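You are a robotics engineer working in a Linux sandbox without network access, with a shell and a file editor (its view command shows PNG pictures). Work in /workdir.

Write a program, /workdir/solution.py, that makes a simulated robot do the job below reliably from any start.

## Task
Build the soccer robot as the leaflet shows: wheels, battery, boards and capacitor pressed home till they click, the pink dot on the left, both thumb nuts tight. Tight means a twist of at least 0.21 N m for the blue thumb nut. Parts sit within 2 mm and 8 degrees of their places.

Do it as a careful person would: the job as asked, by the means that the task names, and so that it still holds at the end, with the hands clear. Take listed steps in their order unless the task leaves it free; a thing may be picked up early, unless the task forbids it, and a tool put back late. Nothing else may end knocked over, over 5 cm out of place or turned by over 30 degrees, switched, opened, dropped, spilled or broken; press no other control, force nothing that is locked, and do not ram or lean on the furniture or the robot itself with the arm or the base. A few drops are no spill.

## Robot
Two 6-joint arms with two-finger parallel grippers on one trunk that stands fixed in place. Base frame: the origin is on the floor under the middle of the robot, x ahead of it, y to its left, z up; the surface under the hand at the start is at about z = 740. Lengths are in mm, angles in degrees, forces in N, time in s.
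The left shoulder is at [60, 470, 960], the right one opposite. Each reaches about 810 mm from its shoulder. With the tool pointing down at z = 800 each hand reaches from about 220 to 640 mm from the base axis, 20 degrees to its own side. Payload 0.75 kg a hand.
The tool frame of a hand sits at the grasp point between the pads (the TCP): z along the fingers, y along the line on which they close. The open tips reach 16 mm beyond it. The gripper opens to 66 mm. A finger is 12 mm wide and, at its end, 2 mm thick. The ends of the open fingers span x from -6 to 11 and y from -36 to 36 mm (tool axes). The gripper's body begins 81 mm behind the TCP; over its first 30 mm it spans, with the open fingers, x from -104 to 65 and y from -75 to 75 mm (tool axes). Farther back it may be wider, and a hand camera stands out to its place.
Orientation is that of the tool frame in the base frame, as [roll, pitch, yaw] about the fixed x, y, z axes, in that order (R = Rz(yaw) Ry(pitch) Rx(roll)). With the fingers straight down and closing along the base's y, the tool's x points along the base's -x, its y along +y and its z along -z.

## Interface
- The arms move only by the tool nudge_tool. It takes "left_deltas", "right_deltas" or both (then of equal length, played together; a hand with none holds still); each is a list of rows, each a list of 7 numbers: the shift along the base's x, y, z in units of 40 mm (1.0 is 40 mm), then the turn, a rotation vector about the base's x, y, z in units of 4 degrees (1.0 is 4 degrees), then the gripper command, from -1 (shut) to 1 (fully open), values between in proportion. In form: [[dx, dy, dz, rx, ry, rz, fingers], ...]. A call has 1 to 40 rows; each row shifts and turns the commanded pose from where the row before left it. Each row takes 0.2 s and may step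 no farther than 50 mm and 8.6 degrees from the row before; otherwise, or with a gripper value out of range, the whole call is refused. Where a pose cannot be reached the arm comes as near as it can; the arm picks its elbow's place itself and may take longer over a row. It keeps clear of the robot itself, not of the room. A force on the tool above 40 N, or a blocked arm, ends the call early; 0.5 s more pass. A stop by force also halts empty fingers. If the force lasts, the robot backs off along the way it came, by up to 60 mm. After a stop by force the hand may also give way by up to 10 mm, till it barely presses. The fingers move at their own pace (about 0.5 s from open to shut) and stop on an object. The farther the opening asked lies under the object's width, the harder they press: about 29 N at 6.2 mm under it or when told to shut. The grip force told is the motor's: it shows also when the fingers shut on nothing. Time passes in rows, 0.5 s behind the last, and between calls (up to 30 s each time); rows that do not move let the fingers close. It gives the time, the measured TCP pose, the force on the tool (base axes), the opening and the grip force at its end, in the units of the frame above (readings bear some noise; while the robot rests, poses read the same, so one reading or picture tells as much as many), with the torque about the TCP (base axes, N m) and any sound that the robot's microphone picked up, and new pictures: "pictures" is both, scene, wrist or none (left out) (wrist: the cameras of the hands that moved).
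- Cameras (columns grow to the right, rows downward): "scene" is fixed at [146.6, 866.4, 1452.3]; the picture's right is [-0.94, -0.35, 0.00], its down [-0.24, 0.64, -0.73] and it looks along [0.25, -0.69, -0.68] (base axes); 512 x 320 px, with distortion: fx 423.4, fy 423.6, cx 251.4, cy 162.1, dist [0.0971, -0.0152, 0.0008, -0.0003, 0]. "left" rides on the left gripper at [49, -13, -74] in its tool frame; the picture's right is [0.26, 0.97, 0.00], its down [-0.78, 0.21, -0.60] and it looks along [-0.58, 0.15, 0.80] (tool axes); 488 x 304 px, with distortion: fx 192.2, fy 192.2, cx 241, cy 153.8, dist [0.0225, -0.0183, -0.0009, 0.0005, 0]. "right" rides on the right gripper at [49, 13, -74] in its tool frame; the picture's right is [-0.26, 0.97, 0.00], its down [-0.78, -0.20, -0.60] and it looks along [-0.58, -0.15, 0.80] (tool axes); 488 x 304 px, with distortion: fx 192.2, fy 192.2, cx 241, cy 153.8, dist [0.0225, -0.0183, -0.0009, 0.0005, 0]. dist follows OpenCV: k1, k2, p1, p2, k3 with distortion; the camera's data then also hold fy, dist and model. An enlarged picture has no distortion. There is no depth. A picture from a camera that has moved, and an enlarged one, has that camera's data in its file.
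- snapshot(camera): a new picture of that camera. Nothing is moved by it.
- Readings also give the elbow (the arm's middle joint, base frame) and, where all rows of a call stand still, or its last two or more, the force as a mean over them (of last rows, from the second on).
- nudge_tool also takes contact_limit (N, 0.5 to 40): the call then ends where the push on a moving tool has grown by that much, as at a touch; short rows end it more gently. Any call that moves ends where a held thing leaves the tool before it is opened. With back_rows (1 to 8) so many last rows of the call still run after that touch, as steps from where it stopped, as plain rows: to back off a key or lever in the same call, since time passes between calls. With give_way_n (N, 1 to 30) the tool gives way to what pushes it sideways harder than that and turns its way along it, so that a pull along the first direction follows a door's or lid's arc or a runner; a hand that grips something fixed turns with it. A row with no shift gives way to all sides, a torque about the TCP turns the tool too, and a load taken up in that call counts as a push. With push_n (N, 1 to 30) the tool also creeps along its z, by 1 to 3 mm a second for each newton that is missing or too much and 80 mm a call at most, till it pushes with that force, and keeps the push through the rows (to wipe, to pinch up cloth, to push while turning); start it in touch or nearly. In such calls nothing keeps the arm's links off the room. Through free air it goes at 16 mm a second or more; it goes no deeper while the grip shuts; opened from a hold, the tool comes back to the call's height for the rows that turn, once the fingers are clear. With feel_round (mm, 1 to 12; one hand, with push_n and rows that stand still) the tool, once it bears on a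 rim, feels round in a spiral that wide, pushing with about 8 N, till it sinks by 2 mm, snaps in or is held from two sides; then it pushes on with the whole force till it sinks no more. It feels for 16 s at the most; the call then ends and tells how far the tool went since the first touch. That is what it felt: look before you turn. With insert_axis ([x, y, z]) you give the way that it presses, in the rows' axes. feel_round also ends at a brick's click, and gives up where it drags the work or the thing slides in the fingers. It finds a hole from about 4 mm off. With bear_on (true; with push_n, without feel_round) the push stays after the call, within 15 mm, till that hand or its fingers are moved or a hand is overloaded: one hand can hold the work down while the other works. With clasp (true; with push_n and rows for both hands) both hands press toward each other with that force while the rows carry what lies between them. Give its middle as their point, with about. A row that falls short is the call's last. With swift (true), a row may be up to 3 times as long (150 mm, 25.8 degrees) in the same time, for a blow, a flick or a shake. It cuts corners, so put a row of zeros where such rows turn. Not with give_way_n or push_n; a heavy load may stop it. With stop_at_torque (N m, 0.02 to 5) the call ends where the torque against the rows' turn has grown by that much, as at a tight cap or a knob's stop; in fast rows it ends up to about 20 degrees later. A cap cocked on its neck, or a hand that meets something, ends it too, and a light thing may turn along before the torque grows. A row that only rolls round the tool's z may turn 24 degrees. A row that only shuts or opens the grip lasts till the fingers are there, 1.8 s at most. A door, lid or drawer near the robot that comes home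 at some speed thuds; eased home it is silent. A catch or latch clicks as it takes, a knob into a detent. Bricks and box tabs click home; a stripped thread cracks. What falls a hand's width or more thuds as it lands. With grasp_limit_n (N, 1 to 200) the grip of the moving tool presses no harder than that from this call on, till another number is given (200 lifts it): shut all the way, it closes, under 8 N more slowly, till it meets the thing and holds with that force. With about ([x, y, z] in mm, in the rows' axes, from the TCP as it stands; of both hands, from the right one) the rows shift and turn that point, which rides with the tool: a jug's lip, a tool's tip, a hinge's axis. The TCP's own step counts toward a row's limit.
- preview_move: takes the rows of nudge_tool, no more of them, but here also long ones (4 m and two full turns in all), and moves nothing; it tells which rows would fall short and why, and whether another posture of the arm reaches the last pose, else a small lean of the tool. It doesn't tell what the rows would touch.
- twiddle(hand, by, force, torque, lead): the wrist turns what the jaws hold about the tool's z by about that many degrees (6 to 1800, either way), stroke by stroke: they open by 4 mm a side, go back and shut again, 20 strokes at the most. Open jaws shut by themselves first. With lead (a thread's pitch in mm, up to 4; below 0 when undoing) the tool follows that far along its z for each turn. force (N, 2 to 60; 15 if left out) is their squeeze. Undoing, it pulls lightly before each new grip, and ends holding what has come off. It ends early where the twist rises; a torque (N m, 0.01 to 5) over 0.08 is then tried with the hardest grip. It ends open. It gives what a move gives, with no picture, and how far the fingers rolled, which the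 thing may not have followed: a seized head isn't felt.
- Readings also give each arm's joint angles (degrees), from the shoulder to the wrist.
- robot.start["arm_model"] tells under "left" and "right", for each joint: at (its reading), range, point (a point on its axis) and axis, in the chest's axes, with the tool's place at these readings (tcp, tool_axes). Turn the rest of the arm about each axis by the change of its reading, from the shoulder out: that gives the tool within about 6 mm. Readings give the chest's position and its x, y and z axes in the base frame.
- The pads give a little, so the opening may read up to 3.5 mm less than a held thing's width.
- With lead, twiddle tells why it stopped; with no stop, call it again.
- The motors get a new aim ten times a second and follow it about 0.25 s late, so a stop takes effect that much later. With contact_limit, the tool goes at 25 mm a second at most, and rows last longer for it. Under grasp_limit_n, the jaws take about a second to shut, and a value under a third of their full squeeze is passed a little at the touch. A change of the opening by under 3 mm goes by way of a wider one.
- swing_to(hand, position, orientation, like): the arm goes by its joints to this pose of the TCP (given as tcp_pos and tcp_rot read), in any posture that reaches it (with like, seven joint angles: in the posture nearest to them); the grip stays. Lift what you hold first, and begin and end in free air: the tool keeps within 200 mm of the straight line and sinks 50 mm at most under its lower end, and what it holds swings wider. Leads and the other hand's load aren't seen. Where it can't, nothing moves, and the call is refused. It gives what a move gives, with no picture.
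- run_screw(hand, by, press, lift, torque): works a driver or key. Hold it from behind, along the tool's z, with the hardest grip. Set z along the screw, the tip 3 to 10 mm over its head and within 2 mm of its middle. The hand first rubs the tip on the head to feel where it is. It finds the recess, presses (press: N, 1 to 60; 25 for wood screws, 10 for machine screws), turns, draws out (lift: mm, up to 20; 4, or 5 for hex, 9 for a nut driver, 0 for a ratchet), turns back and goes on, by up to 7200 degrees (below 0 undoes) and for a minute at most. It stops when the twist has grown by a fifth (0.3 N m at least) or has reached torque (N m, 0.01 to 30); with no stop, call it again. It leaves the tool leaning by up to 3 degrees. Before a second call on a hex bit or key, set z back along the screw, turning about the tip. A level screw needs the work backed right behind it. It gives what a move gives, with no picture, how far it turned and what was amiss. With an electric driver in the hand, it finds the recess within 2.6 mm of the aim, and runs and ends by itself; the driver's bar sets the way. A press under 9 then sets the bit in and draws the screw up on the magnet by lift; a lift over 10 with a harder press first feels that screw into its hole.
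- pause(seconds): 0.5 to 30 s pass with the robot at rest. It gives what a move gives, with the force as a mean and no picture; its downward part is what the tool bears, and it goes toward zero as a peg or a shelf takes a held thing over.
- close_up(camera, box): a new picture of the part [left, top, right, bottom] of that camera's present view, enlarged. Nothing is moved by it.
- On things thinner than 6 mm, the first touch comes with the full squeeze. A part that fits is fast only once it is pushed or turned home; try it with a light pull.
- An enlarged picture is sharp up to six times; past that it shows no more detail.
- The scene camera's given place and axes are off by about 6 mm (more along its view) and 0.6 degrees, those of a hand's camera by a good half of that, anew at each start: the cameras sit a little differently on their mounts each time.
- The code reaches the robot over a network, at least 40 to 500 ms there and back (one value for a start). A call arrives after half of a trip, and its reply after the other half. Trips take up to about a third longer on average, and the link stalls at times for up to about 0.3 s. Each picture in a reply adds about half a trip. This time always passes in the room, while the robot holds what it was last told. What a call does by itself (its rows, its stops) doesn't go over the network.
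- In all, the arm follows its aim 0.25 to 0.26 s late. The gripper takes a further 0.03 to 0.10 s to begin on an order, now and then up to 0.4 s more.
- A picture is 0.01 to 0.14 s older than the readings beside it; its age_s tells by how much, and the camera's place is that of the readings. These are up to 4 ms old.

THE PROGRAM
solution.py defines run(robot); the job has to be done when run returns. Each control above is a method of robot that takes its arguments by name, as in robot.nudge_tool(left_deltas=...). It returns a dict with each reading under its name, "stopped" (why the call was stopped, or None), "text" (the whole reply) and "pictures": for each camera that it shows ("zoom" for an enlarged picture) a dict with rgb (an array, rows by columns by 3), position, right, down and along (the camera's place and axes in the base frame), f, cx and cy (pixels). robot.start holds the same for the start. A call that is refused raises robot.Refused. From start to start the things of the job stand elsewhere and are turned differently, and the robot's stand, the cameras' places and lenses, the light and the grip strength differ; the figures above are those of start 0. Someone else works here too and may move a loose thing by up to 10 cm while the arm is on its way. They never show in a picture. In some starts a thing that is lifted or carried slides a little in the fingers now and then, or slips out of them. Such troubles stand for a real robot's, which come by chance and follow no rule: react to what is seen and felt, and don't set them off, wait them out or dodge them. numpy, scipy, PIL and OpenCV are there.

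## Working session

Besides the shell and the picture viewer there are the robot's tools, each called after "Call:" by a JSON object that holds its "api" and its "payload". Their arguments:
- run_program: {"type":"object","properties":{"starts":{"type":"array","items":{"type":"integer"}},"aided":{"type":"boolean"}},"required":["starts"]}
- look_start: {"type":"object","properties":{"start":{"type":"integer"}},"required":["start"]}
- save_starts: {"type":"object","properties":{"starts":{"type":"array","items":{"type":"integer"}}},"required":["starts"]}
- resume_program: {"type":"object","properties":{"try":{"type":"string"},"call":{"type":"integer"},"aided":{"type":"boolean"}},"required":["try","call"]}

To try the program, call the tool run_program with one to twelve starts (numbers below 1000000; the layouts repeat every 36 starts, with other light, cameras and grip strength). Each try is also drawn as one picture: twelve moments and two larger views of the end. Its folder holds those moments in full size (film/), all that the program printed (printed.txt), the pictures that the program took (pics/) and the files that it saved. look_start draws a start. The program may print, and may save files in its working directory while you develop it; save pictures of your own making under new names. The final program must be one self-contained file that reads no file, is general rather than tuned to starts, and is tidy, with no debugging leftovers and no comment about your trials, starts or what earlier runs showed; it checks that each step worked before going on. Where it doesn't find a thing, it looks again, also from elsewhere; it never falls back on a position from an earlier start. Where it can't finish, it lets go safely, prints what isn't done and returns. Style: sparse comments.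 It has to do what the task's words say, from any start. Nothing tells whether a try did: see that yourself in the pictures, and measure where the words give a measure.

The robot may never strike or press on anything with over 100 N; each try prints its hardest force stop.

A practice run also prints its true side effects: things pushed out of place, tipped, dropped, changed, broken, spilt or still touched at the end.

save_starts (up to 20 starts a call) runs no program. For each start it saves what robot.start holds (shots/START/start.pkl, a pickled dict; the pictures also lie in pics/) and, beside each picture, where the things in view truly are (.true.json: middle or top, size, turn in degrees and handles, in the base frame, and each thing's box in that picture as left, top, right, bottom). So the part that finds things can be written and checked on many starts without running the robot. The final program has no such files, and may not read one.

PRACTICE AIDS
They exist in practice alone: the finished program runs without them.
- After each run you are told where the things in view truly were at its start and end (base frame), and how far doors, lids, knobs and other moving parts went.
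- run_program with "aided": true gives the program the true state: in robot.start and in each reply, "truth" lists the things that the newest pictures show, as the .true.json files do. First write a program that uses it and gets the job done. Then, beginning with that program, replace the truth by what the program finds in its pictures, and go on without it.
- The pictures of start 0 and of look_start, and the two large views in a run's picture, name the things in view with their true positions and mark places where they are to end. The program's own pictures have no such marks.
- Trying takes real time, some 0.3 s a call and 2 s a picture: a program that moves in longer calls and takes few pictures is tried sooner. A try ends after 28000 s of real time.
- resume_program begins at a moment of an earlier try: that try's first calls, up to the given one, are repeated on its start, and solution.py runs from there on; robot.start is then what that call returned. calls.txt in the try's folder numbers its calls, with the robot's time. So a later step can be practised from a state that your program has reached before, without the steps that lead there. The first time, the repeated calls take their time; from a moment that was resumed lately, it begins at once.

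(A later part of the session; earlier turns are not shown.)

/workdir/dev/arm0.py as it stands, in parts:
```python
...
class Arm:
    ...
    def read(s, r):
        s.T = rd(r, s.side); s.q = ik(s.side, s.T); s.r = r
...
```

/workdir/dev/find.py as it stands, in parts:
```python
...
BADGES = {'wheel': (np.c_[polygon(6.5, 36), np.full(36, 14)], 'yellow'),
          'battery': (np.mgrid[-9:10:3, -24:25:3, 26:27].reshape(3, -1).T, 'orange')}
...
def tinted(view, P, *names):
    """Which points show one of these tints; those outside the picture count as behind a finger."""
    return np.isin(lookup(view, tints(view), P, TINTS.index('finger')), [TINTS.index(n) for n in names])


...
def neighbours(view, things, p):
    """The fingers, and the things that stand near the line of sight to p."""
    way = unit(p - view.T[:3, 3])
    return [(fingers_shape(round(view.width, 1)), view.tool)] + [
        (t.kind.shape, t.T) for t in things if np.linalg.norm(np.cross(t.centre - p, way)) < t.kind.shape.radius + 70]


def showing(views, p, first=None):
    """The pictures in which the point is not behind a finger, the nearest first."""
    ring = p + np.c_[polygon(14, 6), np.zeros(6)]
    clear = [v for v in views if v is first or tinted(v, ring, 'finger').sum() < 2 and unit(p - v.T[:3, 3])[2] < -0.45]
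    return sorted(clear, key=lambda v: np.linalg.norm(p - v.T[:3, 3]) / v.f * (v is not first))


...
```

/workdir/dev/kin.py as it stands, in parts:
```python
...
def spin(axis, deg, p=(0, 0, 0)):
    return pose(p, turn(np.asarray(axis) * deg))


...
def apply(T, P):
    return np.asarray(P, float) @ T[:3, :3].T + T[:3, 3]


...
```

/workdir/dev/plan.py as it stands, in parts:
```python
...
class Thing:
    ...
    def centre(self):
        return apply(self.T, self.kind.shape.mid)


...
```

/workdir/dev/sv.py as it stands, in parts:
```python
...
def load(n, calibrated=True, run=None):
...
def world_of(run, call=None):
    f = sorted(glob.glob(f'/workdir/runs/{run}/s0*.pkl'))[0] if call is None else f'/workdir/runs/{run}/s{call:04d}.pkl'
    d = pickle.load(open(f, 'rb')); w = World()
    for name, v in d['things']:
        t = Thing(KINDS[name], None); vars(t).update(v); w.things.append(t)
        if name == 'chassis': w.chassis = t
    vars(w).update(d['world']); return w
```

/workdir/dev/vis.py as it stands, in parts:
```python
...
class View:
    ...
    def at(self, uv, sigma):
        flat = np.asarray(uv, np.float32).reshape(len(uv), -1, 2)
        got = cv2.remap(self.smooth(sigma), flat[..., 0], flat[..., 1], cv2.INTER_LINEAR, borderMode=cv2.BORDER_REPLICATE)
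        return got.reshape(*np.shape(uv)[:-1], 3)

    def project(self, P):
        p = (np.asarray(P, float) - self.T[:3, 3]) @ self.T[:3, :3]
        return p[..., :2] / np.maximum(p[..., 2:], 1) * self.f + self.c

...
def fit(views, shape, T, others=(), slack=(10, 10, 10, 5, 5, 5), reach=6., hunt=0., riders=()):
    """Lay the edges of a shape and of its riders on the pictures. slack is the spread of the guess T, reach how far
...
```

```bash
cd /workdir; cat dev/parts.py; cat dev/trace.py; cat dev/sv.py
```

```text
# ---------------------------------------------------------------- the parts, each in a frame of its own (mm)

TABLE = 740.
PLATE = 34.5
CRADLES = (45, -45, 125, -125)
RODS = ((5, 66), (5, -66))
ROD_TOP = 95.
DECK_TOP = 30.5
NUT_SEAT = DECK_TOP + 48
TIP, PAD = 15.6, 3.
SOCKETS = {'red': (50, 26, 20.3), 'blue': (50, -28, 14.3), 'capacitor': (-44, 26, 8.3)}


def polygon(r, n, phase=0.):
    a = np.radians(np.arange(n) * 360 / n + phase)
    return np.c_[r * np.cos(a), r * np.sin(a)]


def wall(s, a, b, at, thick, height, T=EYE):
    """A black wall from x=a to b with its inner face at y=at and a lead-in along its top."""
    section = ((at, 0), (at + thick, 0), (at + thick, height), (at + 0.75 * thick, height), (at, height - 1.9))
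    s.hull([(x, y, z) for x in (a, b) for y, z in section], 'black', T)


def chassis_shape():
    s = Shape()
    half = [(-73, 50), (-20.3, 86.9), (0, 90), (18, 88), (34, 83), (83, 34), (88, 18)]
    s.prism(half + [(90, 0)] + [(x, -y) for x, y in half], -4, 0, 'plate', edges=False)
    for a in CRADLES:
        T = spin(Z, a - 90)
        s.box(-8, 8, 29.2, 80.6, 0, 0.5, 'mat', T)
        wall(s, -7, 7, 29.2, -2.6, 17.5, T)
        for k in (1, -1):
            for u in (36.5, 73.5):
                wall(s, u - 3.4, u + 3.4, k * 13.1, k * 2.6, 17.4, spin(Z, a))
            wall(s, k * 5.2, k * 12.8, 80.6, 2.6, 15.2, T)
    wall(s, -15.9, 15.9, 27.7, -2.6, 8.7, spin(Z, 90))
    for k in (1, -1):
        wall(s, -35.8, -27.7, k * 13.35, k * 2.6, 8.5)
        wall(s, -68.3, -60.2, k * 13.35, k * 2.6, 8.5)
        wall(s, k * 4.6, k * 15.9, 68.3, 2.6, 8.7, spin(Z, 90))
    for x, y in RODS:
        s.prism(polygon(6.95, 6), 0, 26.5, 'brass', pose((x, y, 0)))
        s.cyl(3, 26.5, ROD_TOP - 1.5, 'steel', pose((x, y, 0)), 's')
    s.prism(polygon(5.15, 6), 0, 26.5, 'brass', pose((70, 0, 0)))
    return s.done()


def deck_shape():
    s = Shape()
    a = np.linspace(-1, 1, 41) * np.arccos(-66 / 82)
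    rim = np.c_[82 * np.cos(a), 82 * np.sin(a)]
    s.prism(rim, -4, 0, 'green', edges=False)
    s.segs += [np.c_[rim[[i - 1, i]], [0, 0]] for i in range(len(rim))]
    pocket = pose((5, 0, 0))
    wall(s, -19, 19, 35.3, 2.7, 11, pocket)
    for k in (1, -1):
        s.dot(3.4, 5, 66 * k, 0, 'hole')
        wall(s, k * 6.5, k * 19, -35.3, -2.7, 11, pocket)
        for j in (1, -1):
            wall(s, j * 15.1, j * 35.3, 16.3, 2.7, 11, pocket @ spin(Z, 90 * k))
    s.box(-2, 12, -45, -40.2, 0, 9.9, 'yellow')
    for x, y, half in SOCKETS.values():
        T = spin(Z, -90, (x, y, 0))
        wall(s, -half - 2.6, half + 2.6, 3.3, 2.6, 8.7, T)
        for k in (1, -1):
            wall(s, k * 3.2, k * (half + 2.6), -3.3, -2.6, 8.7, T)
            wall(s, -3.3, 3.3, k * half, k * 2.6, 8.7, pose((x, y, 0)))
    s.box(-54, -30, -36.2, -11.8, 0, 2, 'steel', edges=False)
    for k in range(-3, 4):
        s.box(-54, -30, -24.85 + 3.8 * k, -23.15 + 3.8 * k, 2, 16, 'steel', edges=abs(k) == 3)
    for x, y, a, b in ((69, 14, 3, 6), (70, -12, 4, 4), (31, 59, 5, 3), (-25.5, 51.5, 4.5, 4.5), (-27.8, 4.5, 6, 3.5),
                       (-29, -51, 3, 5), (30, -58, 4, 4)):
        s.box(x - a, x + a, y - b, y + b, 0, 1.2, 'mat')
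    return s.done()


def finger_points(width, k):
    return [(x, k * (width / 2 + y), z) for xs, ys, z in (((-1.05, 8.75), (-0.08, 1.94), TIP), ((-20, 21.1), (4.92, 24.7), -42))
            for x in xs for y in ys]


@lru_cache(64)
def fingers_shape(width):
    s = Shape()
    for k in (1, -1):
        s.hull(finger_points(width, k), 'finger')
        s.cyl(9.5, 5.5, 27, 'finger', spin(X, -90 * k, (21.2, k * width / 2, -56.7)), '')
        s.hull([(x, k * (width / 2 + y), z) for x, z in ((-20, -42), (21.1, -42), (-27, -62), (26, -50), (-22, -85), (26, -85))
                for y in (5.5, 27)], 'finger', edges=False)
    return s.done()


def motor_shape():
    s = Shape()
    s.cyl(12.25, 0, 4, 'black')
    s.cyl(12.3, 4, 10.4, 'steel', edges='s')
    s.cyl(12.45, 10.4, 23.8, 'yellow')
    s.cyl(12.3, 23.8, 31, 'steel', edges='s')
    s.cyl(12.5, 31, 50, 'steel', edges='ts')
    s.cyl(4, 50, 57, 'brass')
    s.cyl(2, 57, 68, 'steel', edges='s')
    return s.done()


def wheel_shape():
    s = Shape()
    s.hull([(x, y, 8 + k * h) for r, h in ((24.8, 3), (11, 5.5)) for x, y in polygon(r, 16) for k in (1, -1)], 'yellow', edges=False)
    for a in np.arange(16) * 22.5:
        T = spin(Z, a) @ spin(X, 90, (20.1, 0, 8))
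        s.cyl(7.8, -0.75, 0.75, 'black', T)
        s.cyl(5.4, -1.85, 1.85, 'black', T, 'bt')
        s.box(11.15, 16, -1.6, 1.6, 2.4, 13.6, 'black', spin(Z, a))
    for z in (2, 14):
        s.dot(2, 0, 0, z, 'hole')
    return s.done()


def solenoid_shape():
    s = Shape()
    s.box(-20, 20, -13, 13, 0, 24, 'steel')
    s.box(-32.3, -29.4, -25.8, 25.8, 3, 21, 'red')
    s.cyl(3, -29.4, -20, 'steel', spin(Y, 90, (0, 0, 12)), 's')
    return s.done()


def battery_shape():
    s = Shape()
    s.box(-16, 16, -35, 35, 0, 26, 'orange')
    s.box(-6, 6, -40.3, -35, 0.2, 19.8, 'yellow')
    return s.done()


def plug_shape(half, edges):
    s = Shape()
    s.box(-3, 3, -half, half, 0, 12, 'black', edges=edges)
    s.box(-5, -3, -2.8, 2.8, 0, 10, 'black', edges=edges)
    return s


def board_shape(colour):
    half = 24 if colour == 'red' else 18
    s = plug_shape(half - 4, False)
    s.box(-3, 3, 4 - half, half - 4, 9, 12, 'black')
    s.box(-0.8, 0.8, -half, half, 12, 48, colour)
    if colour == 'red':
        for y in (-16.5, -5.5, 5.5, 16.5):
            s.box(-3, -0.8, y - 4.5, y + 4.5, 28.3, 39.2, 'black')
        s.box(-3.8, -0.8, -16, 16, 18.7, 22.8, 'steel')
    else:
        s.box(-2.2, -0.8, 1.2, 14, 24.7, 37.3, 'black')
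        s.box(-3.4, -0.8, -15.1, -3.1, 20.6, 38.3, 'steel')
    return s.done()


def capacitor_shape(with_plug=True):
    s = plug_shape(8, with_plug)
    s.cyl(11, 12, 15, 'black', edges='bs')
    s.cyl(10.8, 15, 43.5, 'black', edges='s')
    s.cyl(9.5, 43.5, 45, 'black', edges='')
    s.dot(8.6, 0, 0, 45, 'steel')
    return s.done()


def spacer_shape():
    s = Shape()
    s.cyl(9, 0.1, 39.9, 'nylon', edges='s')
    for z, out in ((0, -1), (40, 1)):
        s.dot(9, 0, 0, z - 0.1 * out, 'white')
        s.dot(3.5, 0, 0, z, 'hole')
    return s.done()


def bar_shape():
    s = Shape()
    s.box(-22, 22, -82, 82, 0, 8, 'black')
    for y, r, colour in ((34, 13, 'pink'), (0, 15, 'yellow'), (-34, 13, 'lime')):
        s.dot(r, 0, y, 8, colour)
    return s.done()


def nut_shape():
    s = Shape()
    s.cyl(7, 0.1, 5, 'blue', edges='')
    s.cyl(13.8, 5.1, 13.9, 'blue', edges='s')
    for r, z in ((13.8, 13.9), (13.8, 5.1), (7, 0.1)):
        s.dot(r, 0, 0, z, 'sheen' if z > 1 else 'nylon')
    for z in (0, 14):
        s.dot(3.2, 0, 0, z, 'hole')
    return s.done()


def fan(centre, axis, width, past, cost=0., step=10):
    """Grips that close along axis on centre, coming from all round, with the tips going past the centre."""
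    out = []
    for a in range(0, 360, step):
        z = turn(axis * a) @ (-Z if abs(axis[2]) < 0.5 else X)
        for y in (axis, -axis):
            x = np.cross(y, z)
            out.append((pose(centre + (past - TIP) * z - PAD * x, np.c_[x, y, z]), width, cost))
    return out


def resting(shape, R):
    """The pose, turned by R, in which the shape lies on z = 0 with its middle over the origin."""
    low = (np.vstack(shape.corners) @ R[2]).min()
    return pose((*-(R @ shape.mid)[:2], -low), R)


UP, OVER, SIDE = (0, 0, 0), (180, 0, 0), (0, 90, 0)
RESTS = {'motor': [UP, SIDE], 'wheel': [UP, OVER], 'battery': [UP, OVER, SIDE, (0, -90, 0)], 'spacer': [UP, SIDE],
         'capacitor': [UP, SIDE], 'red': [UP, (0, 93, 0), (0, -93, 0)], 'blue': [UP, (0, 93, 0), (0, -93, 0)], 'nut': [UP, OVER], 'bar': [UP, OVER]}
PARKINGS = {'motor': [(0, 4), (1, 6)], 'spacer': [(0, 4), (1, 8)], 'capacitor': [(0, 9)], 'red': [], 'blue': [], 'deck': [(0, 7)]}


class Kind:
    """A sort of part: its shape, its grips (tool poses in its frame) and the turns that leave it the same."""

    def __init__(self, name, shape, grips=(), turns=1, ends_alike=False):
        self.name, self.shape, self.round = name, shape, turns > 1
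        self.points = shape.surface(2.5)
        self.bounds = Shape()
        self.bounds.box(*np.c_[shape.lo, shape.hi].ravel(), 'any')
        self.bounds.done()
        self.lead = 12.5 if name == 'motor' else shape.mid[2] - shape.lo[2]
        self.grips, self.widths, self.costs = (np.array([g[k] for g in grips]) for k in range(3))
        self.same = np.array([spin(Z, a) for a in np.arange(turns) * 360 / turns])
        self.rests = [resting(shape, turn(v)) for v in RESTS.get(name, [(0, 0, 0)])]
        self.parkings = [(self.rests[k], cost) for k, cost in PARKINGS.get(name, [(0, 4)])]
        if ends_alike:
            self.same = np.vstack([self.same, self.same @ spin(X, 180, 2 * shape.mid)])


def fans(axis, width, *spots, step=10):
    return [g for *centre, past, cost in spots for g in fan(centre, axis, width, past, cost, step)]


def board_grips(half):
    return (fans(X, 1.6, (0, 0, 38, 8, 0), (0, 0, 43, 4.5, 1)) + fans(X, 1.6, *((0, k * (half - 7), 42, 5, 1.5) for k in (1, -1)), step=5) +
            fans(Y, 2 * half, (0, 0, 37, 7, 0.5), (0, 0, 43, 5, 1), (0, 0, 19, 5, 1.2)) + fans(Y, 2 * half - 8, (0, 0, 6, 4, 1.5)))


KINDS = {k.name: k for k in (
    Kind('chassis', chassis_shape()),
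    Kind('solenoid', solenoid_shape(), fans(Y, 26, (0, 0, 14, 8, 0), (0, 0, 18, 5, .8), (13, 0, 14, 6, 1.2), (-12, 0, 14, 6, 1.2), (0, 0, 7, 5, 1)) +
         fans(Z, 24, (0, 0, 12, 6, 1), (12, 0, 12, 5, 1.4)) + fans(X, 52.3, (-6.15, 0, 13, 6, 1.5))),
    Kind('motor', motor_shape(), fans(Y, 25, (0, 0, 25.5, 7, 0), (0, 0, 25.5, 3.5, 1.5), (0, 0, 20, 7, .6), (0, 0, 31, 7, .6),
                                      (0, 0, 31, 3.5, 2), (0, 0, 7, 6, 1.2), (0, 0, 44, 6, 1.2)), 60),
    Kind('wheel', wheel_shape(), fans(Y, 55.5, (0, 0, 8, 5.5, 0), (0, 0, 9, 4, .6)) + fans(Z, 16, (19, 0, 8, 8, 2.5), (21, 0, 8, 5, 3)), 60),
    Kind('deck', deck_shape(), fans(X, 38, (5, 25, 6.5, 4, 0), (5, -25, 6.5, 4, 0)) + fans(X, 24, (-42, -24, 10, 6, 1)) +
         fans(Y, 24.4, (-42, -24, 10, 6, 1)) + [g for x, y, half in SOCKETS.values() for g in fans(Y, 2 * half + 5.2, (x, y, 5.5, 3, 2))] +
         fans(Z, 4, *((x, y, -2, 6, 2) for x, y in polygon(68, 12, 15)), step=30)),
    Kind('battery', battery_shape(), fans(X, 32, *((0, y, 16, 8 - abs(y) / 14, min(abs(y) / 12, 1.2)) for y in (0, 8, -8, 28, -28))) +
         fans(Z, 26, *((0, y, 13, 8, 1) for y in (0, 24, -24)))),
    Kind('capacitor', capacitor_shape(), [g for a in range(0, 180, 15) for g in fans(turn(Z * a) @ Y, 22, (0, 0, 36, 7, 0), (0, 0, 20, 6, .7), step=15)]),
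    Kind('blue', board_shape('blue'), board_grips(18)),
    Kind('red', board_shape('red'), board_grips(24)),
    Kind('spacer', spacer_shape(), fans(Y, 18, (0, 0, 32, 7, 0), (0, 0, 20, 7, 0), (0, 0, 8, 7, 0)), 36, True),
    Kind('bar', bar_shape(), fans(X, 44, *((0, y, 4, 6, abs(y) / 25) for y in (0, 25, -25, 48, -48))) + fans(Z, 8, *((0, y, 4, 8, 2) for y in (50, -50)), step=30)),
    Kind('nut', nut_shape(), fans(Y, 28, (0, 0, 9.5, 4.5, 0), (0, 0, 9.5, 2.5, 2)), 36))}
CAN = capacitor_shape(False)


import pickle, time, traceback, glob, os, sys
np.set_printoptions(precision=1, suppress=True, linewidth=200)
LOG = open('log.txt', 'w'); CLOCK = [0., 0]; JOINTS = open('joints.pkl', 'wb')
def fmt(a):
    if isinstance(a, (float, np.floating)): return '%.1f' % a
    return str(a)
def overlay(view, things, others, text):
    im = (255 * (view.rgb[..., ::-1] / 255.) ** 0.7).astype(np.uint8)
    for i, (shape, T) in enumerate(things):
        e = Edges(view, shape, T, list(others) + things[:i] + things[i + 1:], gap=4, most=1500)
        if not len(e.P): continue
        _, uv, _, off, q = e.search(T, 2., 1.)
        for p, o, qq in zip(uv, off, q):
            x, y = p.round().astype(int); im[y, x] = (0, 255, 0) if qq > .25 and abs(o) < 1.3 else (0, 0, 255)
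    cv2.putText(im, text, (3, 13), 0, 0.45, (0, 255, 255), 1)
    return im
def shape_name(shape):
    return next((k.name for k in KINDS.values() if k.shape is shape), None) or next((('palm', s) for s in SIDES if palm(s) is shape), None) or ('fingers', 2 * shape.hi[1] - 54)
TRUTH = []
WORDS = dict(motor='motor', solenoid='solenoid', deck='deck', bar='marker', spacer='spacer', wheel='wheel', battery='battery', red='red driver', blue='blue control', capacitor='capacitor', nut='nut')
def true_of(shape, T):
    p = apply(T, shape.mid); word = WORDS.get(shape_name(shape), '?')
    c = [t for t in TRUTH if word in t['name'] and 'centre' in t and np.linalg.norm(t['centre'] - p) < 40]
    return 'T%d,%d,%d' % tuple(min(c, key=lambda t: np.linalg.norm(t['centre'] - p))['centre']) + ' E%.0f,%.0f,%.0f' % tuple(p) if c else ''
class Enough(BaseException): pass
BEGUN, TROUBLES = [], []
def trace(tag, *a):
    BEGUN.append(time.time()); del BEGUN[1:]
    if tag == 'note' and a[0] == 'TROUBLE':
        TROUBLES.append(1)
        if not isinstance(a[1], Trouble): traceback.print_exception(a[1], file=LOG)
    if len(TROUBLES) >= MOST or time.time() - BEGUN[0] > T_CAP * 60 or tag == 'step' and len(glob.glob('/tmp/crash_*')) > 3: print(CLOCK[0], 'ENOUGH', *a[:2] * (tag == 'note'), file=LOG); raise Enough()
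    if tag == 'reply':
        arm, r = a; CLOCK[0] = r['clock']
        extra = [l for l in r.get('text', '').splitlines() if not l.startswith(('left_', 'right_', 'clock', 'chest')) and 'joints allow' not in l and 'stops so far' not in l]
        if extra and r['clock'] > 0: print('%.0f   ~' % CLOCK[0], ' | '.join(extra)[:300], file=LOG)
    elif tag == 'seed': pass
    elif tag == 'surveyed': save(a[0], 'survey'); keep(*a); listing(a[0])
    elif tag == 'step':
        save(a[0], str(len(a[0].undone())))
        if LAST != 'all' and not a[0].world.goals(LAST): raise Enough()
    elif tag == 'joints':
        arm, start, path, commands, free = a
        pickle.dump(dict(t=CLOCK[0], side=arm.side, start=start, path=np.array(path), commands=np.array(commands), free=free, q=arm.q, band=arm.band(arm.q), force=arm.force, held=arm.held and arm.held.kind.name), JOINTS); JOINTS.flush()
    elif tag == 'note' or tag == 'route':
        if tag == 'note' or a[1] < 0: print('%.0f' % CLOCK[0], *[tag] * (tag == 'route'), *map(fmt, a), file=LOG)
    else:
        view, things, others, share, T, T0, cov = a; n = CLOCK[1] = CLOCK[1] + 1; mid = things[0][0].mid
        print('%.0f #%d' % (CLOCK[0], n), tag, '%.2f' % share, 'moved', apply(T, mid) - apply(T0, mid), rotvec(T[:3, :3] @ T0[:3, :3].T), 'sd', np.sqrt(np.diag(cov)).max().round(2), true_of(*things[0]), file=LOG)
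        pickle.dump(dict(tag=tag, rgb=cv2.imencode('.jpg', view.rgb, [1, 97])[1], f=view.f, c=view.c, T=view.T, tool=getattr(view, 'tool', None), on_table=view.on_table, share=share, T0=T0,
                         things=[(shape_name(s), U) for s, U in things], others=[(shape_name(s), U) for s, U in others]), open('f%03d.pkl' % n, 'wb'))
    LOG.flush()
class Counting:
    def __init__(s, robot, n=0): s.robot, s.n = robot, n
    def __getattr__(s, name):
        f = getattr(s.robot, name)
        if name in ('start', 'Refused'): return f
        def call(**k):
            s.n += 1; r = f(**k)
            if r.get('truth') and r.get('pictures'): TRUTH[:] = r['truth']
            return r
        return call
def save(job, name):
    w = job.world; ix = lambda t: t and w.things.index(t)
    import resource; trace('note', 'SAVED', name, 'call', job.robot.n, 'min %.0f cpu %.0f rss %d' % ((time.time() - BEGUN[0]) / 60, time.process_time(), resource.getrusage(0).ru_maxrss // 1024))
    pickle.dump(dict(n=job.robot.n, arms={s: {k: v for k, v in vars(a).items() if k not in ('robot', 'reply', 'held', 'hold', 'partner')} for s, a in job.arms.items()},
                     things=[(t.kind.name, {k: v for k, v in vars(t).items() if k not in ('kind', 'failed')}) for t in w.things],
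                     world={k: v for k, v in vars(w).items() if k not in ('things', 'chassis', 'carried', 'doubted')}), open('s%04d.pkl' % job.robot.n, 'wb'))
def restore(robot, path):
    d = pickle.load(open(path, 'rb')); job = Job.__new__(Job); job.robot = Counting(robot, d['n']); w = job.world = World(); job.arms = {}; job.searches = []; job.troubles = Trouble, robot.Refused, ValueError; job.just_found = False
    for s in SIDES:
        a = job.arms[s] = Arm.__new__(Arm); a.adrift = False; a.way_out = None; vars(a).update(d['arms'][s]); a.robot, a.reply, a.held, a.hold = job.robot, robot.start, None, None
    for s in SIDES: job.arms[s].partner = job.arms[OTHER[s]]
    CLOCK[0] = robot.start['clock']
    for name, v in d['things']:
        t = Thing(KINDS[name], None); vars(t).update(v); w.things.append(t)
        if name == 'chassis': w.chassis = t
    for t in w.things:
        if t.fitted and t is not w.chassis: t.T = min((w.chassis.T @ g.T for g in goals_of(t.kind.name)), key=lambda T: np.linalg.norm(T[:3, 3] - t.T[:3, 3]))
    vars(w).update(d['world']); w.last_seen = d['world'].get('last_seen', {})
    return job
import glob
def which(robot):
    for f in glob.glob('/workdir/shots/*/start.pkl'):
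        if np.allclose(pickle.load(open(f, 'rb'))['pictures']['left']['f'], robot.start['pictures']['left']['f'], 0, 1e-6) and robot.start['left_tcp_pos'] == pickle.load(open(f, 'rb'))['left_tcp_pos']: return int(f.split('/')[-2])
def keep(job, views, name='views.pkl'):
    pickle.dump(dict(views=[dict(rgb=cv2.imencode('.jpg', v.rgb, [1, 97])[1], f=v.f, c=v.c, q=v.q, side=v.arm.side, width=v.width) for v in views], n=job.robot.n), open(name, 'wb'))
def listing(job):
    trace('note', 'THINGS', *['%s %d@%d,%d,%d' % (t.kind.name, 100 * t.surety, *t.centre) for t in job.world.things], 'clutter', len(job.world.clutter))
exec(open('/workdir/dev/tools.py').read())
import os
def load(n, calibrated=True, run=None):
    run = run or os.environ.get('RUN') or sorted(glob.glob(f'/workdir/runs/*_start{n}/views.pkl'))[-1].split('/')[3][:3]
    d = pickle.load(open(f'/workdir/runs/{run}_start{n}/views.pkl', 'rb')); s = pickle.load(open(f'/workdir/runs/{run}_start{n}/s{d["n"]:04d}.pkl', 'rb'))
    A = {}
    for side in SIDES:
        a = A[side] = Arm.__new__(Arm); vars(a).update(s['arms'][side]); a.held = None
        if not calibrated: a.errors = 0 * a.errors; a.mount = a.nominal
    views = []
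    for r in d['views']:
        im = cv2.imdecode(r['rgb'], 1)
        if run == '030': im = joined(joined(im[:304, :488], im[:304, 488:], 1), joined(im[304:, :488], im[304:, 488:], 1), 0).clip(0, 255).astype(np.uint8)
        v = View(dict(rgb=im, f=r['f'], cx=r['c'][0], cy=r['c'][1], right=X, down=Y, along=Z, position=0 * X))
        v.arm, v.q, v.width = A[r['side']], r['q'], r['width']; views.append(v.arm.place(v))
    return views, s['things'][0][1]['T']
def closeups(n, run='031'):
    d = pickle.load(open(f'/workdir/runs/{run}_start{n}/close.pkl', 'rb')); V, C = load(n, run=run); A = {v.arm.side: v.arm for v in V}; views = []
    s = pickle.load(open(f'/workdir/runs/{run}_start{n}/s{d["n"]:04d}.pkl', 'rb'))
    for r in d['views']:
        v = View(dict(rgb=cv2.imdecode(r['rgb'], 1), f=r['f'], cx=r['c'][0], cy=r['c'][1], right=X, down=Y, along=Z, position=0 * X))
        v.arm, v.q, v.width = A[r['side']], r['q'], r['width']; views.append(v.arm.place(v))
    return views, [Thing(KINDS[k], t['T']) for k, t in s['things']]
def world_of(run, call=None):
    f = sorted(glob.glob(f'/workdir/runs/{run}/s0*.pkl'))[0] if call is None else f'/workdir/runs/{run}/s{call:04d}.pkl'
    d = pickle.load(open(f, 'rb')); w = World()
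    for name, v in d['things']:
        t = Thing(KINDS[name], None); vars(t).update(v); w.things.append(t)
        if name == 'chassis': w.chassis = t
    vars(w).update(d['world']); return w
```

```bash
cd /workdir; cat dev/arm.py dev/kin.py
```

```text
# ---------------------------------------------------------------- one arm

# Spread of the small shifts (mm) and turns (degrees) by which each joint and the camera may differ from the readings.
ERRORS = np.array([[.5, .5, .5, .1, .1, .7], [.5, .5, .5, .1, .7, .1], [.7, .7, .7, .1, .7, .1], [.7, .7, .7, .15, .15, 3],
                   [.7, 1.5, .7, .25, 3, .15], [.7, .7, .5, .25, .25, 3], [.3, .3, .3, .35, .35, .35]])
STIFFNESS = np.array([3.6, 4.2, 5., 1.5, 1.8, 1.2])
# What the command has to lead the joints by, as first guess and spread: each joint's sag, each joint's friction,
# the growth of both with the shoulder's load, and the offset (mm) of the commanded point.
LEADS = np.array([[0, -1.6, -.5, 0, -.08, 0, .12, 1.25, .3, .08, .12, .1, -1.5, .7, 0, 0, 0],
                  [.08, .3, .15, .1, .1, .1, .05, .25, .1, .05, .06, .05, .4, .3, .8, .8, .8]])


def without_shoulder(J, way):
    """The joint turns that come nearest to a wanted move of the tool, above all across the way, while the shoulder rests."""
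    weights = 0.6 * np.eye(6)
    weights[:3, :3] = np.eye(3) - 0.6 * np.outer(way, way)
    A = weights @ J * (np.arange(6) != 1)
    return np.linalg.solve(A.T @ A + 0.01 * np.eye(6), A.T @ weights)


class Arm:
    """Moves one arm to true poses, allowing for its errors and for the friction in its joints."""

    def __init__(self, robot, side):
        self.robot, self.side = robot, side
        self.errors = np.zeros((7, 6))
        self.leads, self.doubt = LEADS[0].copy(), np.diag(LEADS[1] ** 2)
        self.grip, self.held, self.hold, self.way_out, self.heard, self.partner = 1., None, None, None, '', None
        self.take(robot.start)
        self.cmd, self.adrift = self.q, True
        pic = robot.start['pictures'][side]
        self.lens = pic['f'], pic['cx'], pic['cy']
        given = View(pic).read
        self.nominal = pose((48.55, -13 if side == 'left' else 13, -74.25), self.read[:3, :3].T @ given[:3, :3])
        self.shift = (self.read @ self.nominal - given)[:3, 3]
        self.mount = self.nominal

    def take(self, reply):
        side = self.side
        self.reply = reply
        self.read = pose(reply[side + '_tcp_pos'], Rot.from_euler('xyz', reply[side + '_tcp_rot'], degrees=True).as_matrix())
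        joints = np.delete(reply[side + '_joint angles'], 2) * SIGNS[side]
        q = ik(side, self.read)
        self.q = q if np.abs(q - joints).max() < 1.5 else joints
        self.width = float(reply[side + '_grip_width'])
        self.force = np.array(reply[side + '_force'], float)
        self.heard += ' '.join(line for line in reply.get('text', '').splitlines() if line.startswith('heard'))
        trace('reply', self, reply)

    def frames(self, q):
        """The frame before each joint and, last, the true pose of the tool."""
        out = [pose(SHOULDER[self.side])]
        for a, axis, link, e in zip(q, AXES, LINKS, self.errors):
            out.append(out[-1] @ pose(e[:3], turn(e[3:])) @ spin(axis, a) @ pose(link))
        return out

    def true(self, q):
        return self.frames(q)[-1]

    @property
    def T(self):
        return self.true(self.q)

    @property
    def camera(self):
        """The camera's pose in the tool frame."""
        return pose(self.errors[6, :3], turn(self.errors[6, 3:])) @ self.mount

    @property
    def offsets(self):
        return (self.errors[:6, 3:] * AXES).sum(1)

    def aim(self, G):
        """The joint readings at which the tool truly is at G."""
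        q = ik(self.side, G) - self.offsets
        if np.isnan(q).any():
            return q
        for _ in range(3):
            T, J = self.true(q), jacobian(self.side, q + self.offsets)
            miss = np.r_[G[:3, 3] - T[:3, 3], rotvec(G[:3, :3] @ T[:3, :3].T)]
            q = q + np.linalg.solve(J.T @ J + 0.003 * np.eye(6), J.T @ miss)
        return q

    def terms(self, q, way):
        points, _, T = chain(self.side, q)
        out = np.linalg.norm((np.vstack([points[2:4], T[:3, 3]]) - points[0])[:, :2], axis=1)
        load = np.eye(6)[1] * (out @ (0.3, 0.4, 0.3) / 400 - 1.2)
        return np.c_[np.eye(6), np.eye(6) * way, load, load * way, np.linalg.pinv(jacobian(self.side, q), 1e-3)[:, :3]]

    def band(self, q):
        """How far the command has to lead each joint to move it down (first row) or up."""
        return np.sort([self.terms(q, way) @ self.leads for way in (-1, 1)], axis=0)

    def learn(self, start, moved):
        """Refine the leads by the joints that were driven to the end of the last move."""
        sure = (np.sign(moved) * (self.q - start) > (.15, .25, .6, .4, .5, .4)) & (np.abs(moved) > 0.07)
        self.doubt += np.diag((LEADS[1] / np.where(np.arange(len(self.leads)) < 6, 4, 25)) ** 2)
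        for row, lead, noise in zip(self.terms(self.q, np.sign(moved))[sure], (self.cmd - self.q)[sure], np.array([.07, .2, .25, .2, .22, .2])[sure]):
            miss = lead - row @ self.leads
            gain = self.doubt @ row / (row @ self.doubt @ row + noise ** 2 * (1 + row[-3:] @ row[-3:]) + miss ** 2 / 3)
            self.leads += gain * miss
            self.doubt -= np.outer(gain, row @ self.doubt)

    def anchor(self):
        """Make the commanded pose known: rows only ever shift it."""
        self.leads[-3:] = self.doubt[-3:] = self.doubt[:, -3:] = 0
        self.doubt[-3:, -3:] = np.diag(LEADS[1, -3:] ** 2)
        q = self.q + self.band(self.q).mean(0)
        T = fk(self.side, q)
        self.take(self.robot.swing_to(hand=self.side, position=T[:3, 3].tolist(), like=np.insert(q * SIGNS[self.side], 2, 0).tolist(),
                                      orientation=Rot.from_matrix(T[:3, :3]).as_euler('xyz', degrees=True).tolist()))
        self.cmd, self.adrift = q, False

    def send(self, commands, **options):
        """Run rows through these joint commands."""
        rows, last = [], fk(self.side, self.cmd)
        for c in commands:
            T = fk(self.side, c)
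            step = np.r_[(T[:3, 3] - last[:3, 3]) / 40, rotvec(T[:3, :3] @ last[:3, :3].T) / 4]
            n = max(1, int(np.ceil(max(np.linalg.norm(step[:3]) / 1.2, np.linalg.norm(step[3:]) / 2.1))))
            rows += [[*map(float, step / n), float(self.grip)]] * n
            last = T
        for k in range(0, len(rows), 40):
            self.take(self.robot.nudge_tool(**{self.side + '_deltas': rows[k:k + 40]}, **options))
            if 'out of reach' in self.reply['text']:
                self.reply['stopped'] = 'out of reach'
            if self.reply['stopped']:
                for arm in (self, self.partner):
                    arm.cmd, arm.adrift = arm.q, True
                return self.reply
        self.cmd = np.array(commands[-1])
        return self.reply

    def follow(self, path, free=True, **options):
        """Lead the joints through these readings. In free air, learn from where they end."""
        commands, start, q, lead = [], self.q, self.q, self.cmd - self.q
        for goal in path:
            low, high = self.band(goal)
            fresh = np.clip(lead + 15 * (goal - q), low, high)
            if np.abs(fresh - lead).max() > 0.7 and len(path) > 1:
                commands.append(q + fresh)
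            commands.append(goal + fresh)
            moved, q, lead = goal - q, goal, fresh
        self.send(commands + commands[-1:], **options)
        trace('joints', self, start, path, commands, free)
        if free and not self.adrift:
            self.learn(start if len(path) < 4 else np.array(path[-4]), moved)
        return self.reply

    def line(self, G, pace=15., **options):
        """Move the tool straight to G, by about pace mm a row."""
        T = self.T
        shift, twist = G[:3, 3] - T[:3, 3], rotvec(G[:3, :3] @ T[:3, :3].T)
        n = max(1, int(np.ceil(max(np.linalg.norm(shift), 4 * np.linalg.norm(twist)) / pace)))
        path = [self.aim(pose(T[:3, 3] + s * shift, turn(s * twist) @ T[:3, :3])) for s in np.arange(1, n + 1) / n]
        if np.isnan(path).any():
            raise Trouble('a straight move leaves the reach of the arm')
        return self.follow(path, **options)

    def leverage(self, q, point):
        """How one degree of each joint moves a point of the tool, and turns it."""
        J = jacobian(self.side, q + self.offsets)
        J[:3] += np.radians(np.cross(J[3:].T, self.T[:3, :3] @ point)).T
        return J

    def creep(self, G, point, way, pace=5., **options):
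        """A short step along the way to G. The other joints stand in where the shoulder would have to turn round."""
        q, step = self.aim(G), self.miss(G, point)[:3]
        if np.isnan(q).any():
            raise Trouble('a short step leaves the reach of the arm')
        least = self.q[1] + 0.06 * np.sign(self.cmd[1] - self.q[1] - self.band(self.q)[:, 1].mean())
        if (q[1] - least) * (least - self.q[1]) < 0:
            J = self.leverage(q, point)
            lost = J[:, 1] * (q[1] - least)
            extra = without_shoulder(J, way) @ lost
            lost -= J @ extra
            if abs(lost[:3] @ way) < 0.2 * abs(step @ way) + 0.4 and np.linalg.norm(np.cross(lost[:3], way)) < 0.4 and np.linalg.norm(lost[3:]) < 1.5:
                q += extra + np.eye(6)[1] * (least - q[1])
        return self.follow(np.linspace(self.q, q, int(np.linalg.norm(step) / pace) + 2)[1:], **options)

    def rock(self, G, point, way, radius):
        """Bear on toward G while a point of the tool circles across the way."""
        q, across = self.aim(G), np.linalg.svd(way[None])[2][1:]
        circle = np.vstack([polygon(0.6 * radius, 7), polygon(radius, 9), [[0, 0]]]) @ across
        return self.follow(q + circle @ without_shoulder(self.leverage(q, point), way)[:, :3].T, free=False)

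    def miss(self, G, point=(0, 0, 0)):
        """Shift of a point of the tool, and turn, from here to G."""
        T = self.T
        return np.r_[apply(G, point) - apply(T, point), rotvec(G[:3, :3] @ T[:3, :3].T)]

    def settle(self, G, within=0.6, point=(0, 0, 0), tries=4, **options):
        for _ in range(tries):
            miss = self.miss(G, point)
            if np.linalg.norm(miss[:3]) < within and np.linalg.norm(miss[3:]) < 0.7:
                break
            self.line(G, **options)

    def push(self, G, force, point=(0, 0, 0), rows=2):
        """Aim at G and bear on with this force, acting at a point of the tool."""
        q = self.aim(G)
        joints, axes, T = chain(self.side, q)
        torque = np.cross(axes, apply(T, point) - joints) @ force / 1000
        low, high = self.band(q)
        goal = q + (low + high) / 2 + (high - low) / 2 * np.clip(2 * torque, -1, 1) + torque / STIFFNESS
        return self.send([*np.linspace(self.cmd, goal, rows + 1)[1:], goal])

    def relax(self):
        return self.send([self.q + self.band(self.q).mean(0)] * 2)

    def fingers(self, width, **options):
        self.grip = float(np.clip(width / 33 - 1, -1, 1))
        return self.send([self.cmd], **options)

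    def view(self, pic):
        view = View(pic)
        view.arm, view.width = self, self.width
        view.q = ik(self.side, pose(self.shift) @ view.read @ inv(self.nominal))
        if not np.abs(view.q - self.q).max() < 3:
            view.q = self.q
        return self.place(view)

    def place(self, view):
        view.tool = self.true(view.q)
        view.T = view.tool @ self.camera
        return view

    def zoom(self, box):
        return self.view(self.robot.close_up(camera=self.side, box=[float(b) for b in box])['pictures']['zoom'])

    def panorama(self):
        """The camera's whole view, put together from four enlarged pictures."""
        tiles = [[self.zoom((x, y, x + 244, y + 152)) for x in (0, 244)] for y in (0, 152)]
        view = tiles[0][0]

        def scaled(tile, corner):
            k = view.f / tile.f
            return cv2.warpAffine(tile.rgb, np.c_[k * np.eye(2), view.c - corner * view.size - k * tile.c], tuple(view.size.tolist()),
                                  flags=cv2.INTER_CUBIC, borderMode=cv2.BORDER_REPLICATE)
        view.rgb = joined(*(joined(*(scaled(t, (i, j)) for i, t in enumerate(row)), 1) for j, row in enumerate(tiles)), 0).clip(0, 255).astype(np.uint8)
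        view.size = np.array(view.rgb.shape[1::-1])
        return view

    def look(self, points):
        """An enlarged picture that takes in these points, as far as the camera sees them."""
        f, *c = self.lens
        p = apply(inv(self.T @ self.camera), points)
        uv = np.clip(p[:, :2] / np.maximum(p[:, 2:], 20) * f + c, 0, (487, 303))
        half = np.array([1.6, 1]) * np.clip((np.ptp(uv, axis=0) / (3.2, 2)).max() + 2, 26, 151)
        mid = np.clip((uv.min(0) + uv.max(0)) / 2, half, (487, 303) - half)
        return self.zoom(np.r_[mid - half, mid + half])


def carried(R, lever):
    """What a small shift and turn along the axes R does to a point that lies lever away."""
    return np.block([[R, np.radians(np.cross(np.eye(3), -lever)) @ R], [np.zeros((3, 3)), R]])


def calibrate(arms, sights, chassis, guess):
    """Fit the arms' errors and the chassis's pose to all sights of the chassis; gives that pose."""
    mid = KINDS['chassis'].shape.mid
    prior = 1 / np.r_[np.tile(ERRORS.ravel(), len(arms)), 60, 60, .7, .03, .03, 30] ** 2
    for _ in range(3):
        centre = apply(chassis, mid)
        x = np.r_[np.ravel([a.errors for a in arms]), centre - apply(guess, mid), rotvec(chassis[:3, :3] @ guess[:3, :3].T)]
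        H, g = np.diag(prior), -prior * x
        for arm, q, seen, cov in sights:
            frames = arm.frames(q)
            camera = frames[-1] @ arm.camera
            T = camera @ seen
            miss = np.r_[apply(T, mid) - centre, rotvec(T[:3, :3] @ chassis[:3, :3].T)]
            moves = [carried(F[:3, :3], centre - F[:3, 3]) for F in frames]
            J = np.zeros((6, len(x)))
            k = 42 * arms.index(arm)
            J[:, k:k + 42], J[:, -6:] = np.hstack(moves), -np.eye(6)
            W = np.linalg.inv(3 * cov + moves[-1] @ np.diag(np.repeat([.2, .08], 3) ** 2) @ moves[-1].T)
            W = W / (1 + miss @ W @ miss / 40 * (_ > 0))
            H, g = H + J.T @ W @ J, g - J.T @ W @ miss
        step = np.linalg.solve(H, g)
        for k, arm in enumerate(arms):
            arm.errors += step[42 * k:42 * k + 42].reshape(7, 6)
        chassis = nudged(chassis, step[-6:], centre)
    return chassis
import itertools
from collections import namedtuple
from contextlib import suppress
from copy import copy
from functools import lru_cache

import numpy as np
import cv2
from scipy.spatial import ConvexHull, cKDTree
from scipy.spatial.transform import Rotation as Rot

X, Y, Z = np.eye(3)
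DOWN = np.diag([-1., 1., -1.])


class Trouble(Exception):
    """A step did not go as planned."""


def unit(v):
    v = np.asarray(v, float)
    return v / np.maximum(np.linalg.norm(v, axis=-1, keepdims=True), 1e-9)


def turn(vec):
    """Rotation matrix of a rotation vector in degrees."""
    return cv2.Rodrigues(np.radians(np.asarray(vec, float)))[0]


def rotvec(R):
    return Rot.from_matrix(R[..., :3, :3]).as_rotvec(degrees=True)


def pose(p=(0, 0, 0), R=None):
    T = np.eye(4)
    T[:3, 3] = p
    if R is not None:
        T[:3, :3] = R
    return T


def spin(axis, deg, p=(0, 0, 0)):
    return pose(p, turn(np.asarray(axis) * deg))


def inv(T):
    return np.linalg.inv(T)


def apply(T, P):
    return np.asarray(P, float) @ T[:3, :3].T + T[:3, 3]


SHOULDER = {'left': np.array([60, 470, 960.]), 'right': np.array([60, -470, 960.])}
SIGNS = {'left': np.array([-1, 1, 1, -1, 1, -1.]), 'right': np.ones(6)}
UPPER, FORE, HAND = np.array([60, 0, 300.]), 300., 199.8
AXES = np.array([Z, Y, Y, Z, Y, Z])
LINKS = np.array([0 * Z, UPPER, FORE * Z, 0 * Z, 0 * Z, HAND * Z])


def chain(side, q):
    """Joint origins, joint axes and tool pose for the six joint angles."""
    R, p, points, axes = np.eye(3), SHOULDER[side], [], []
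    for a, axis, link in zip(q, AXES, LINKS):
        points.append(p)
        axes.append(R @ axis)
        R = R @ turn(axis * a)
        p = p + R @ link
    return np.array(points), np.array(axes), pose(p, R)


def fk(side, q):
    return chain(side, q)[2]


def jacobian(side, q):
    """Tool shift (mm) and turn (degrees) for one degree of each joint."""
    points, axes, T = chain(side, q)
    return np.vstack([np.radians(np.cross(axes, T[:3, 3] - points)).T, axes.T])


def ik(side, T):
    """Joint angles for one tool pose or a stack of them; NaN where out of reach."""
    w = T[..., :3, 3] - HAND * T[..., :3, 2] - SHOULDER[side]
    upper, crook = np.linalg.norm(UPPER), np.arctan2(UPPER[0], UPPER[2])
    head = np.arctan2(w[..., 1], w[..., 0])
    c = ((w ** 2).sum(-1) - upper ** 2 - FORE ** 2) / (2 * upper * FORE)
    bend = np.arccos(np.where(np.abs(c) <= 1, c, np.nan))
    lift = np.arctan2(np.hypot(w[..., 0], w[..., 1]), w[..., 2]) - np.arctan2(FORE * np.sin(bend), upper + FORE * c)
    ch, sh, cp, sp = np.cos(head), np.sin(head), np.cos(lift + bend), np.sin(lift + bend)
    fore = np.stack([np.stack([ch * cp, sh * cp, -sp], -1), np.stack([-sh, ch, 0 * ch], -1),
                     np.stack([ch * sp, sh * sp, cp], -1)], -2)
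    M = fore @ T[..., :3, :3]
    return np.degrees(np.stack([head, lift - crook, bend + crook, np.arctan2(M[..., 1, 2], M[..., 0, 2]),
                                np.arccos(np.clip(M[..., 2, 2], -1, 1)), np.arctan2(M[..., 2, 1], -M[..., 2, 0])], -1))
```

```bash
cd /workdir; cat > dev/x4.py <<'E'
exec(open('/workdir/dev/sv.py').read())
import json
crops = []
for n in map(int, sys.argv[1:]):
    views, C = load(n, run='044'); w = world_of(f'044_start{n}')
    b = [t for t in w.things if t.kind.name == 'battery'][0]
    others = [t for t in w.things if t is not b]
    print(n, 'centre', b.centre.round(), 'z', b.T[2, :3].round(2), 'surety %.2f' % b.surety)
    T = b.T
    F = T @ spin(Y, 180, (0, 0, 26))
    up = T if T[2, 2] > 0 else F
    vs = showing(views, b.centre)[:4]
    row = []
    for v in vs:
        U, share, _ = fit([v], b.kind.shape, up, neighbours(v, others, b.centre), (3, 3, 2, 1, 1, 3), 6)
        pts, tint = BADGES['battery']
        red, _, blue = v.at(v.project(apply(U, pts)), 0.5).T
        print('   share %.2f' % share, 'frac %.2f' % (blue > 0.55 * red).mean(), 'finger', tinted(v, apply(U, pts), 'finger').any(), 'dist %.0f' % np.linalg.norm(v.T[:3, 3] - b.centre), 'ratio pct', np.percentile(blue / red, [10, 50, 80, 90, 97]).round(2).tolist())
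        x, y = v.project(b.centre).round().astype(int)
        im = cv2.copyMakeBorder(v.rgb, 80, 80, 80, 80, 0)[y + 20:y + 140, x + 20:x + 140]
        row.append(cv2.resize(im, None, fx=2, fy=2, interpolation=cv2.INTER_CUBIC))
    while len(row) < 4: row.append(0 * row[0])
    crops.append(np.hstack(row))
cv2.imwrite('/workdir/v/m.png', np.vstack(crops)[..., ::-1])
E
./py dev/x4.py 88 86 75 79; ls runs | grep 044
```

```text
88 centre [ 612. -311.  753.] z [-0.  0. -1.] surety 0.76
   share 0.72 frac 0.48 finger False dist 416 ratio pct [0.34, 0.52, 0.78, 0.81, 0.87]
   share 0.80 frac 0.49 finger False dist 418 ratio pct [0.33, 0.54, 0.79, 0.83, 0.88]
   share 0.89 frac 0.56 finger False dist 423 ratio pct [0.38, 0.56, 0.82, 0.85, 0.89]
   share 0.74 frac 0.46 finger False dist 481 ratio pct [0.31, 0.5, 0.78, 0.8, 0.85]
86 centre [ 569. -408.  753.] z [0. 0. 1.] surety 0.85
   share 0.98 frac 0.54 finger False dist 403 ratio pct [0.39, 0.6, 0.87, 0.89, 0.93]
   share 0.91 frac 0.50 finger False dist 428 ratio pct [0.38, 0.55, 0.81, 0.82, 0.87]
   share 0.82 frac 0.55 finger False dist 455 ratio pct [0.34, 0.59, 0.8, 0.82, 0.85]
   share 0.81 frac 0.48 finger False dist 476 ratio pct [0.34, 0.53, 0.78, 0.81, 0.87]
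75 centre [ 583. -421.  753.] z [-0.  0.  1.] surety 0.81
   share 0.78 frac 0.61 finger False dist 413 ratio pct [0.45, 0.67, 0.93, 0.96, 1.03]
   share 0.63 frac 0.71 finger False dist 432 ratio pct [0.49, 0.66, 0.94, 0.97, 1.02]
   share 0.77 frac 0.70 finger False dist 461 ratio pct [0.46, 0.64, 0.88, 0.92, 0.96]
   share 0.88 frac 0.73 finger False dist 488 ratio pct [0.48, 0.72, 1.01, 1.06, 1.1]
79 centre [ 572. -318.  753.] z [-0. -0.  1.] surety 0.85
   share 0.85 frac 0.55 finger False dist 400 ratio pct [0.29, 0.58, 0.84, 0.89, 0.94]
   share 0.79 frac 0.51 finger False dist 411 ratio pct [0.38, 0.56, 0.86, 0.89, 0.96]
   share 0.89 frac 0.51 finger False dist 452 ratio pct [0.3, 0.55, 0.86, 0.9, 0.96]
   share 0.97 frac 0.52 finger False dist 462 ratio pct [0.37, 0.57, 0.85, 0.88, 0.94]
044_start108
044_start74
044_start75
044_start77
044_start78
044_start79
044_start80
044_start84
044_start86
044_start88
044_start89
044_start91
```

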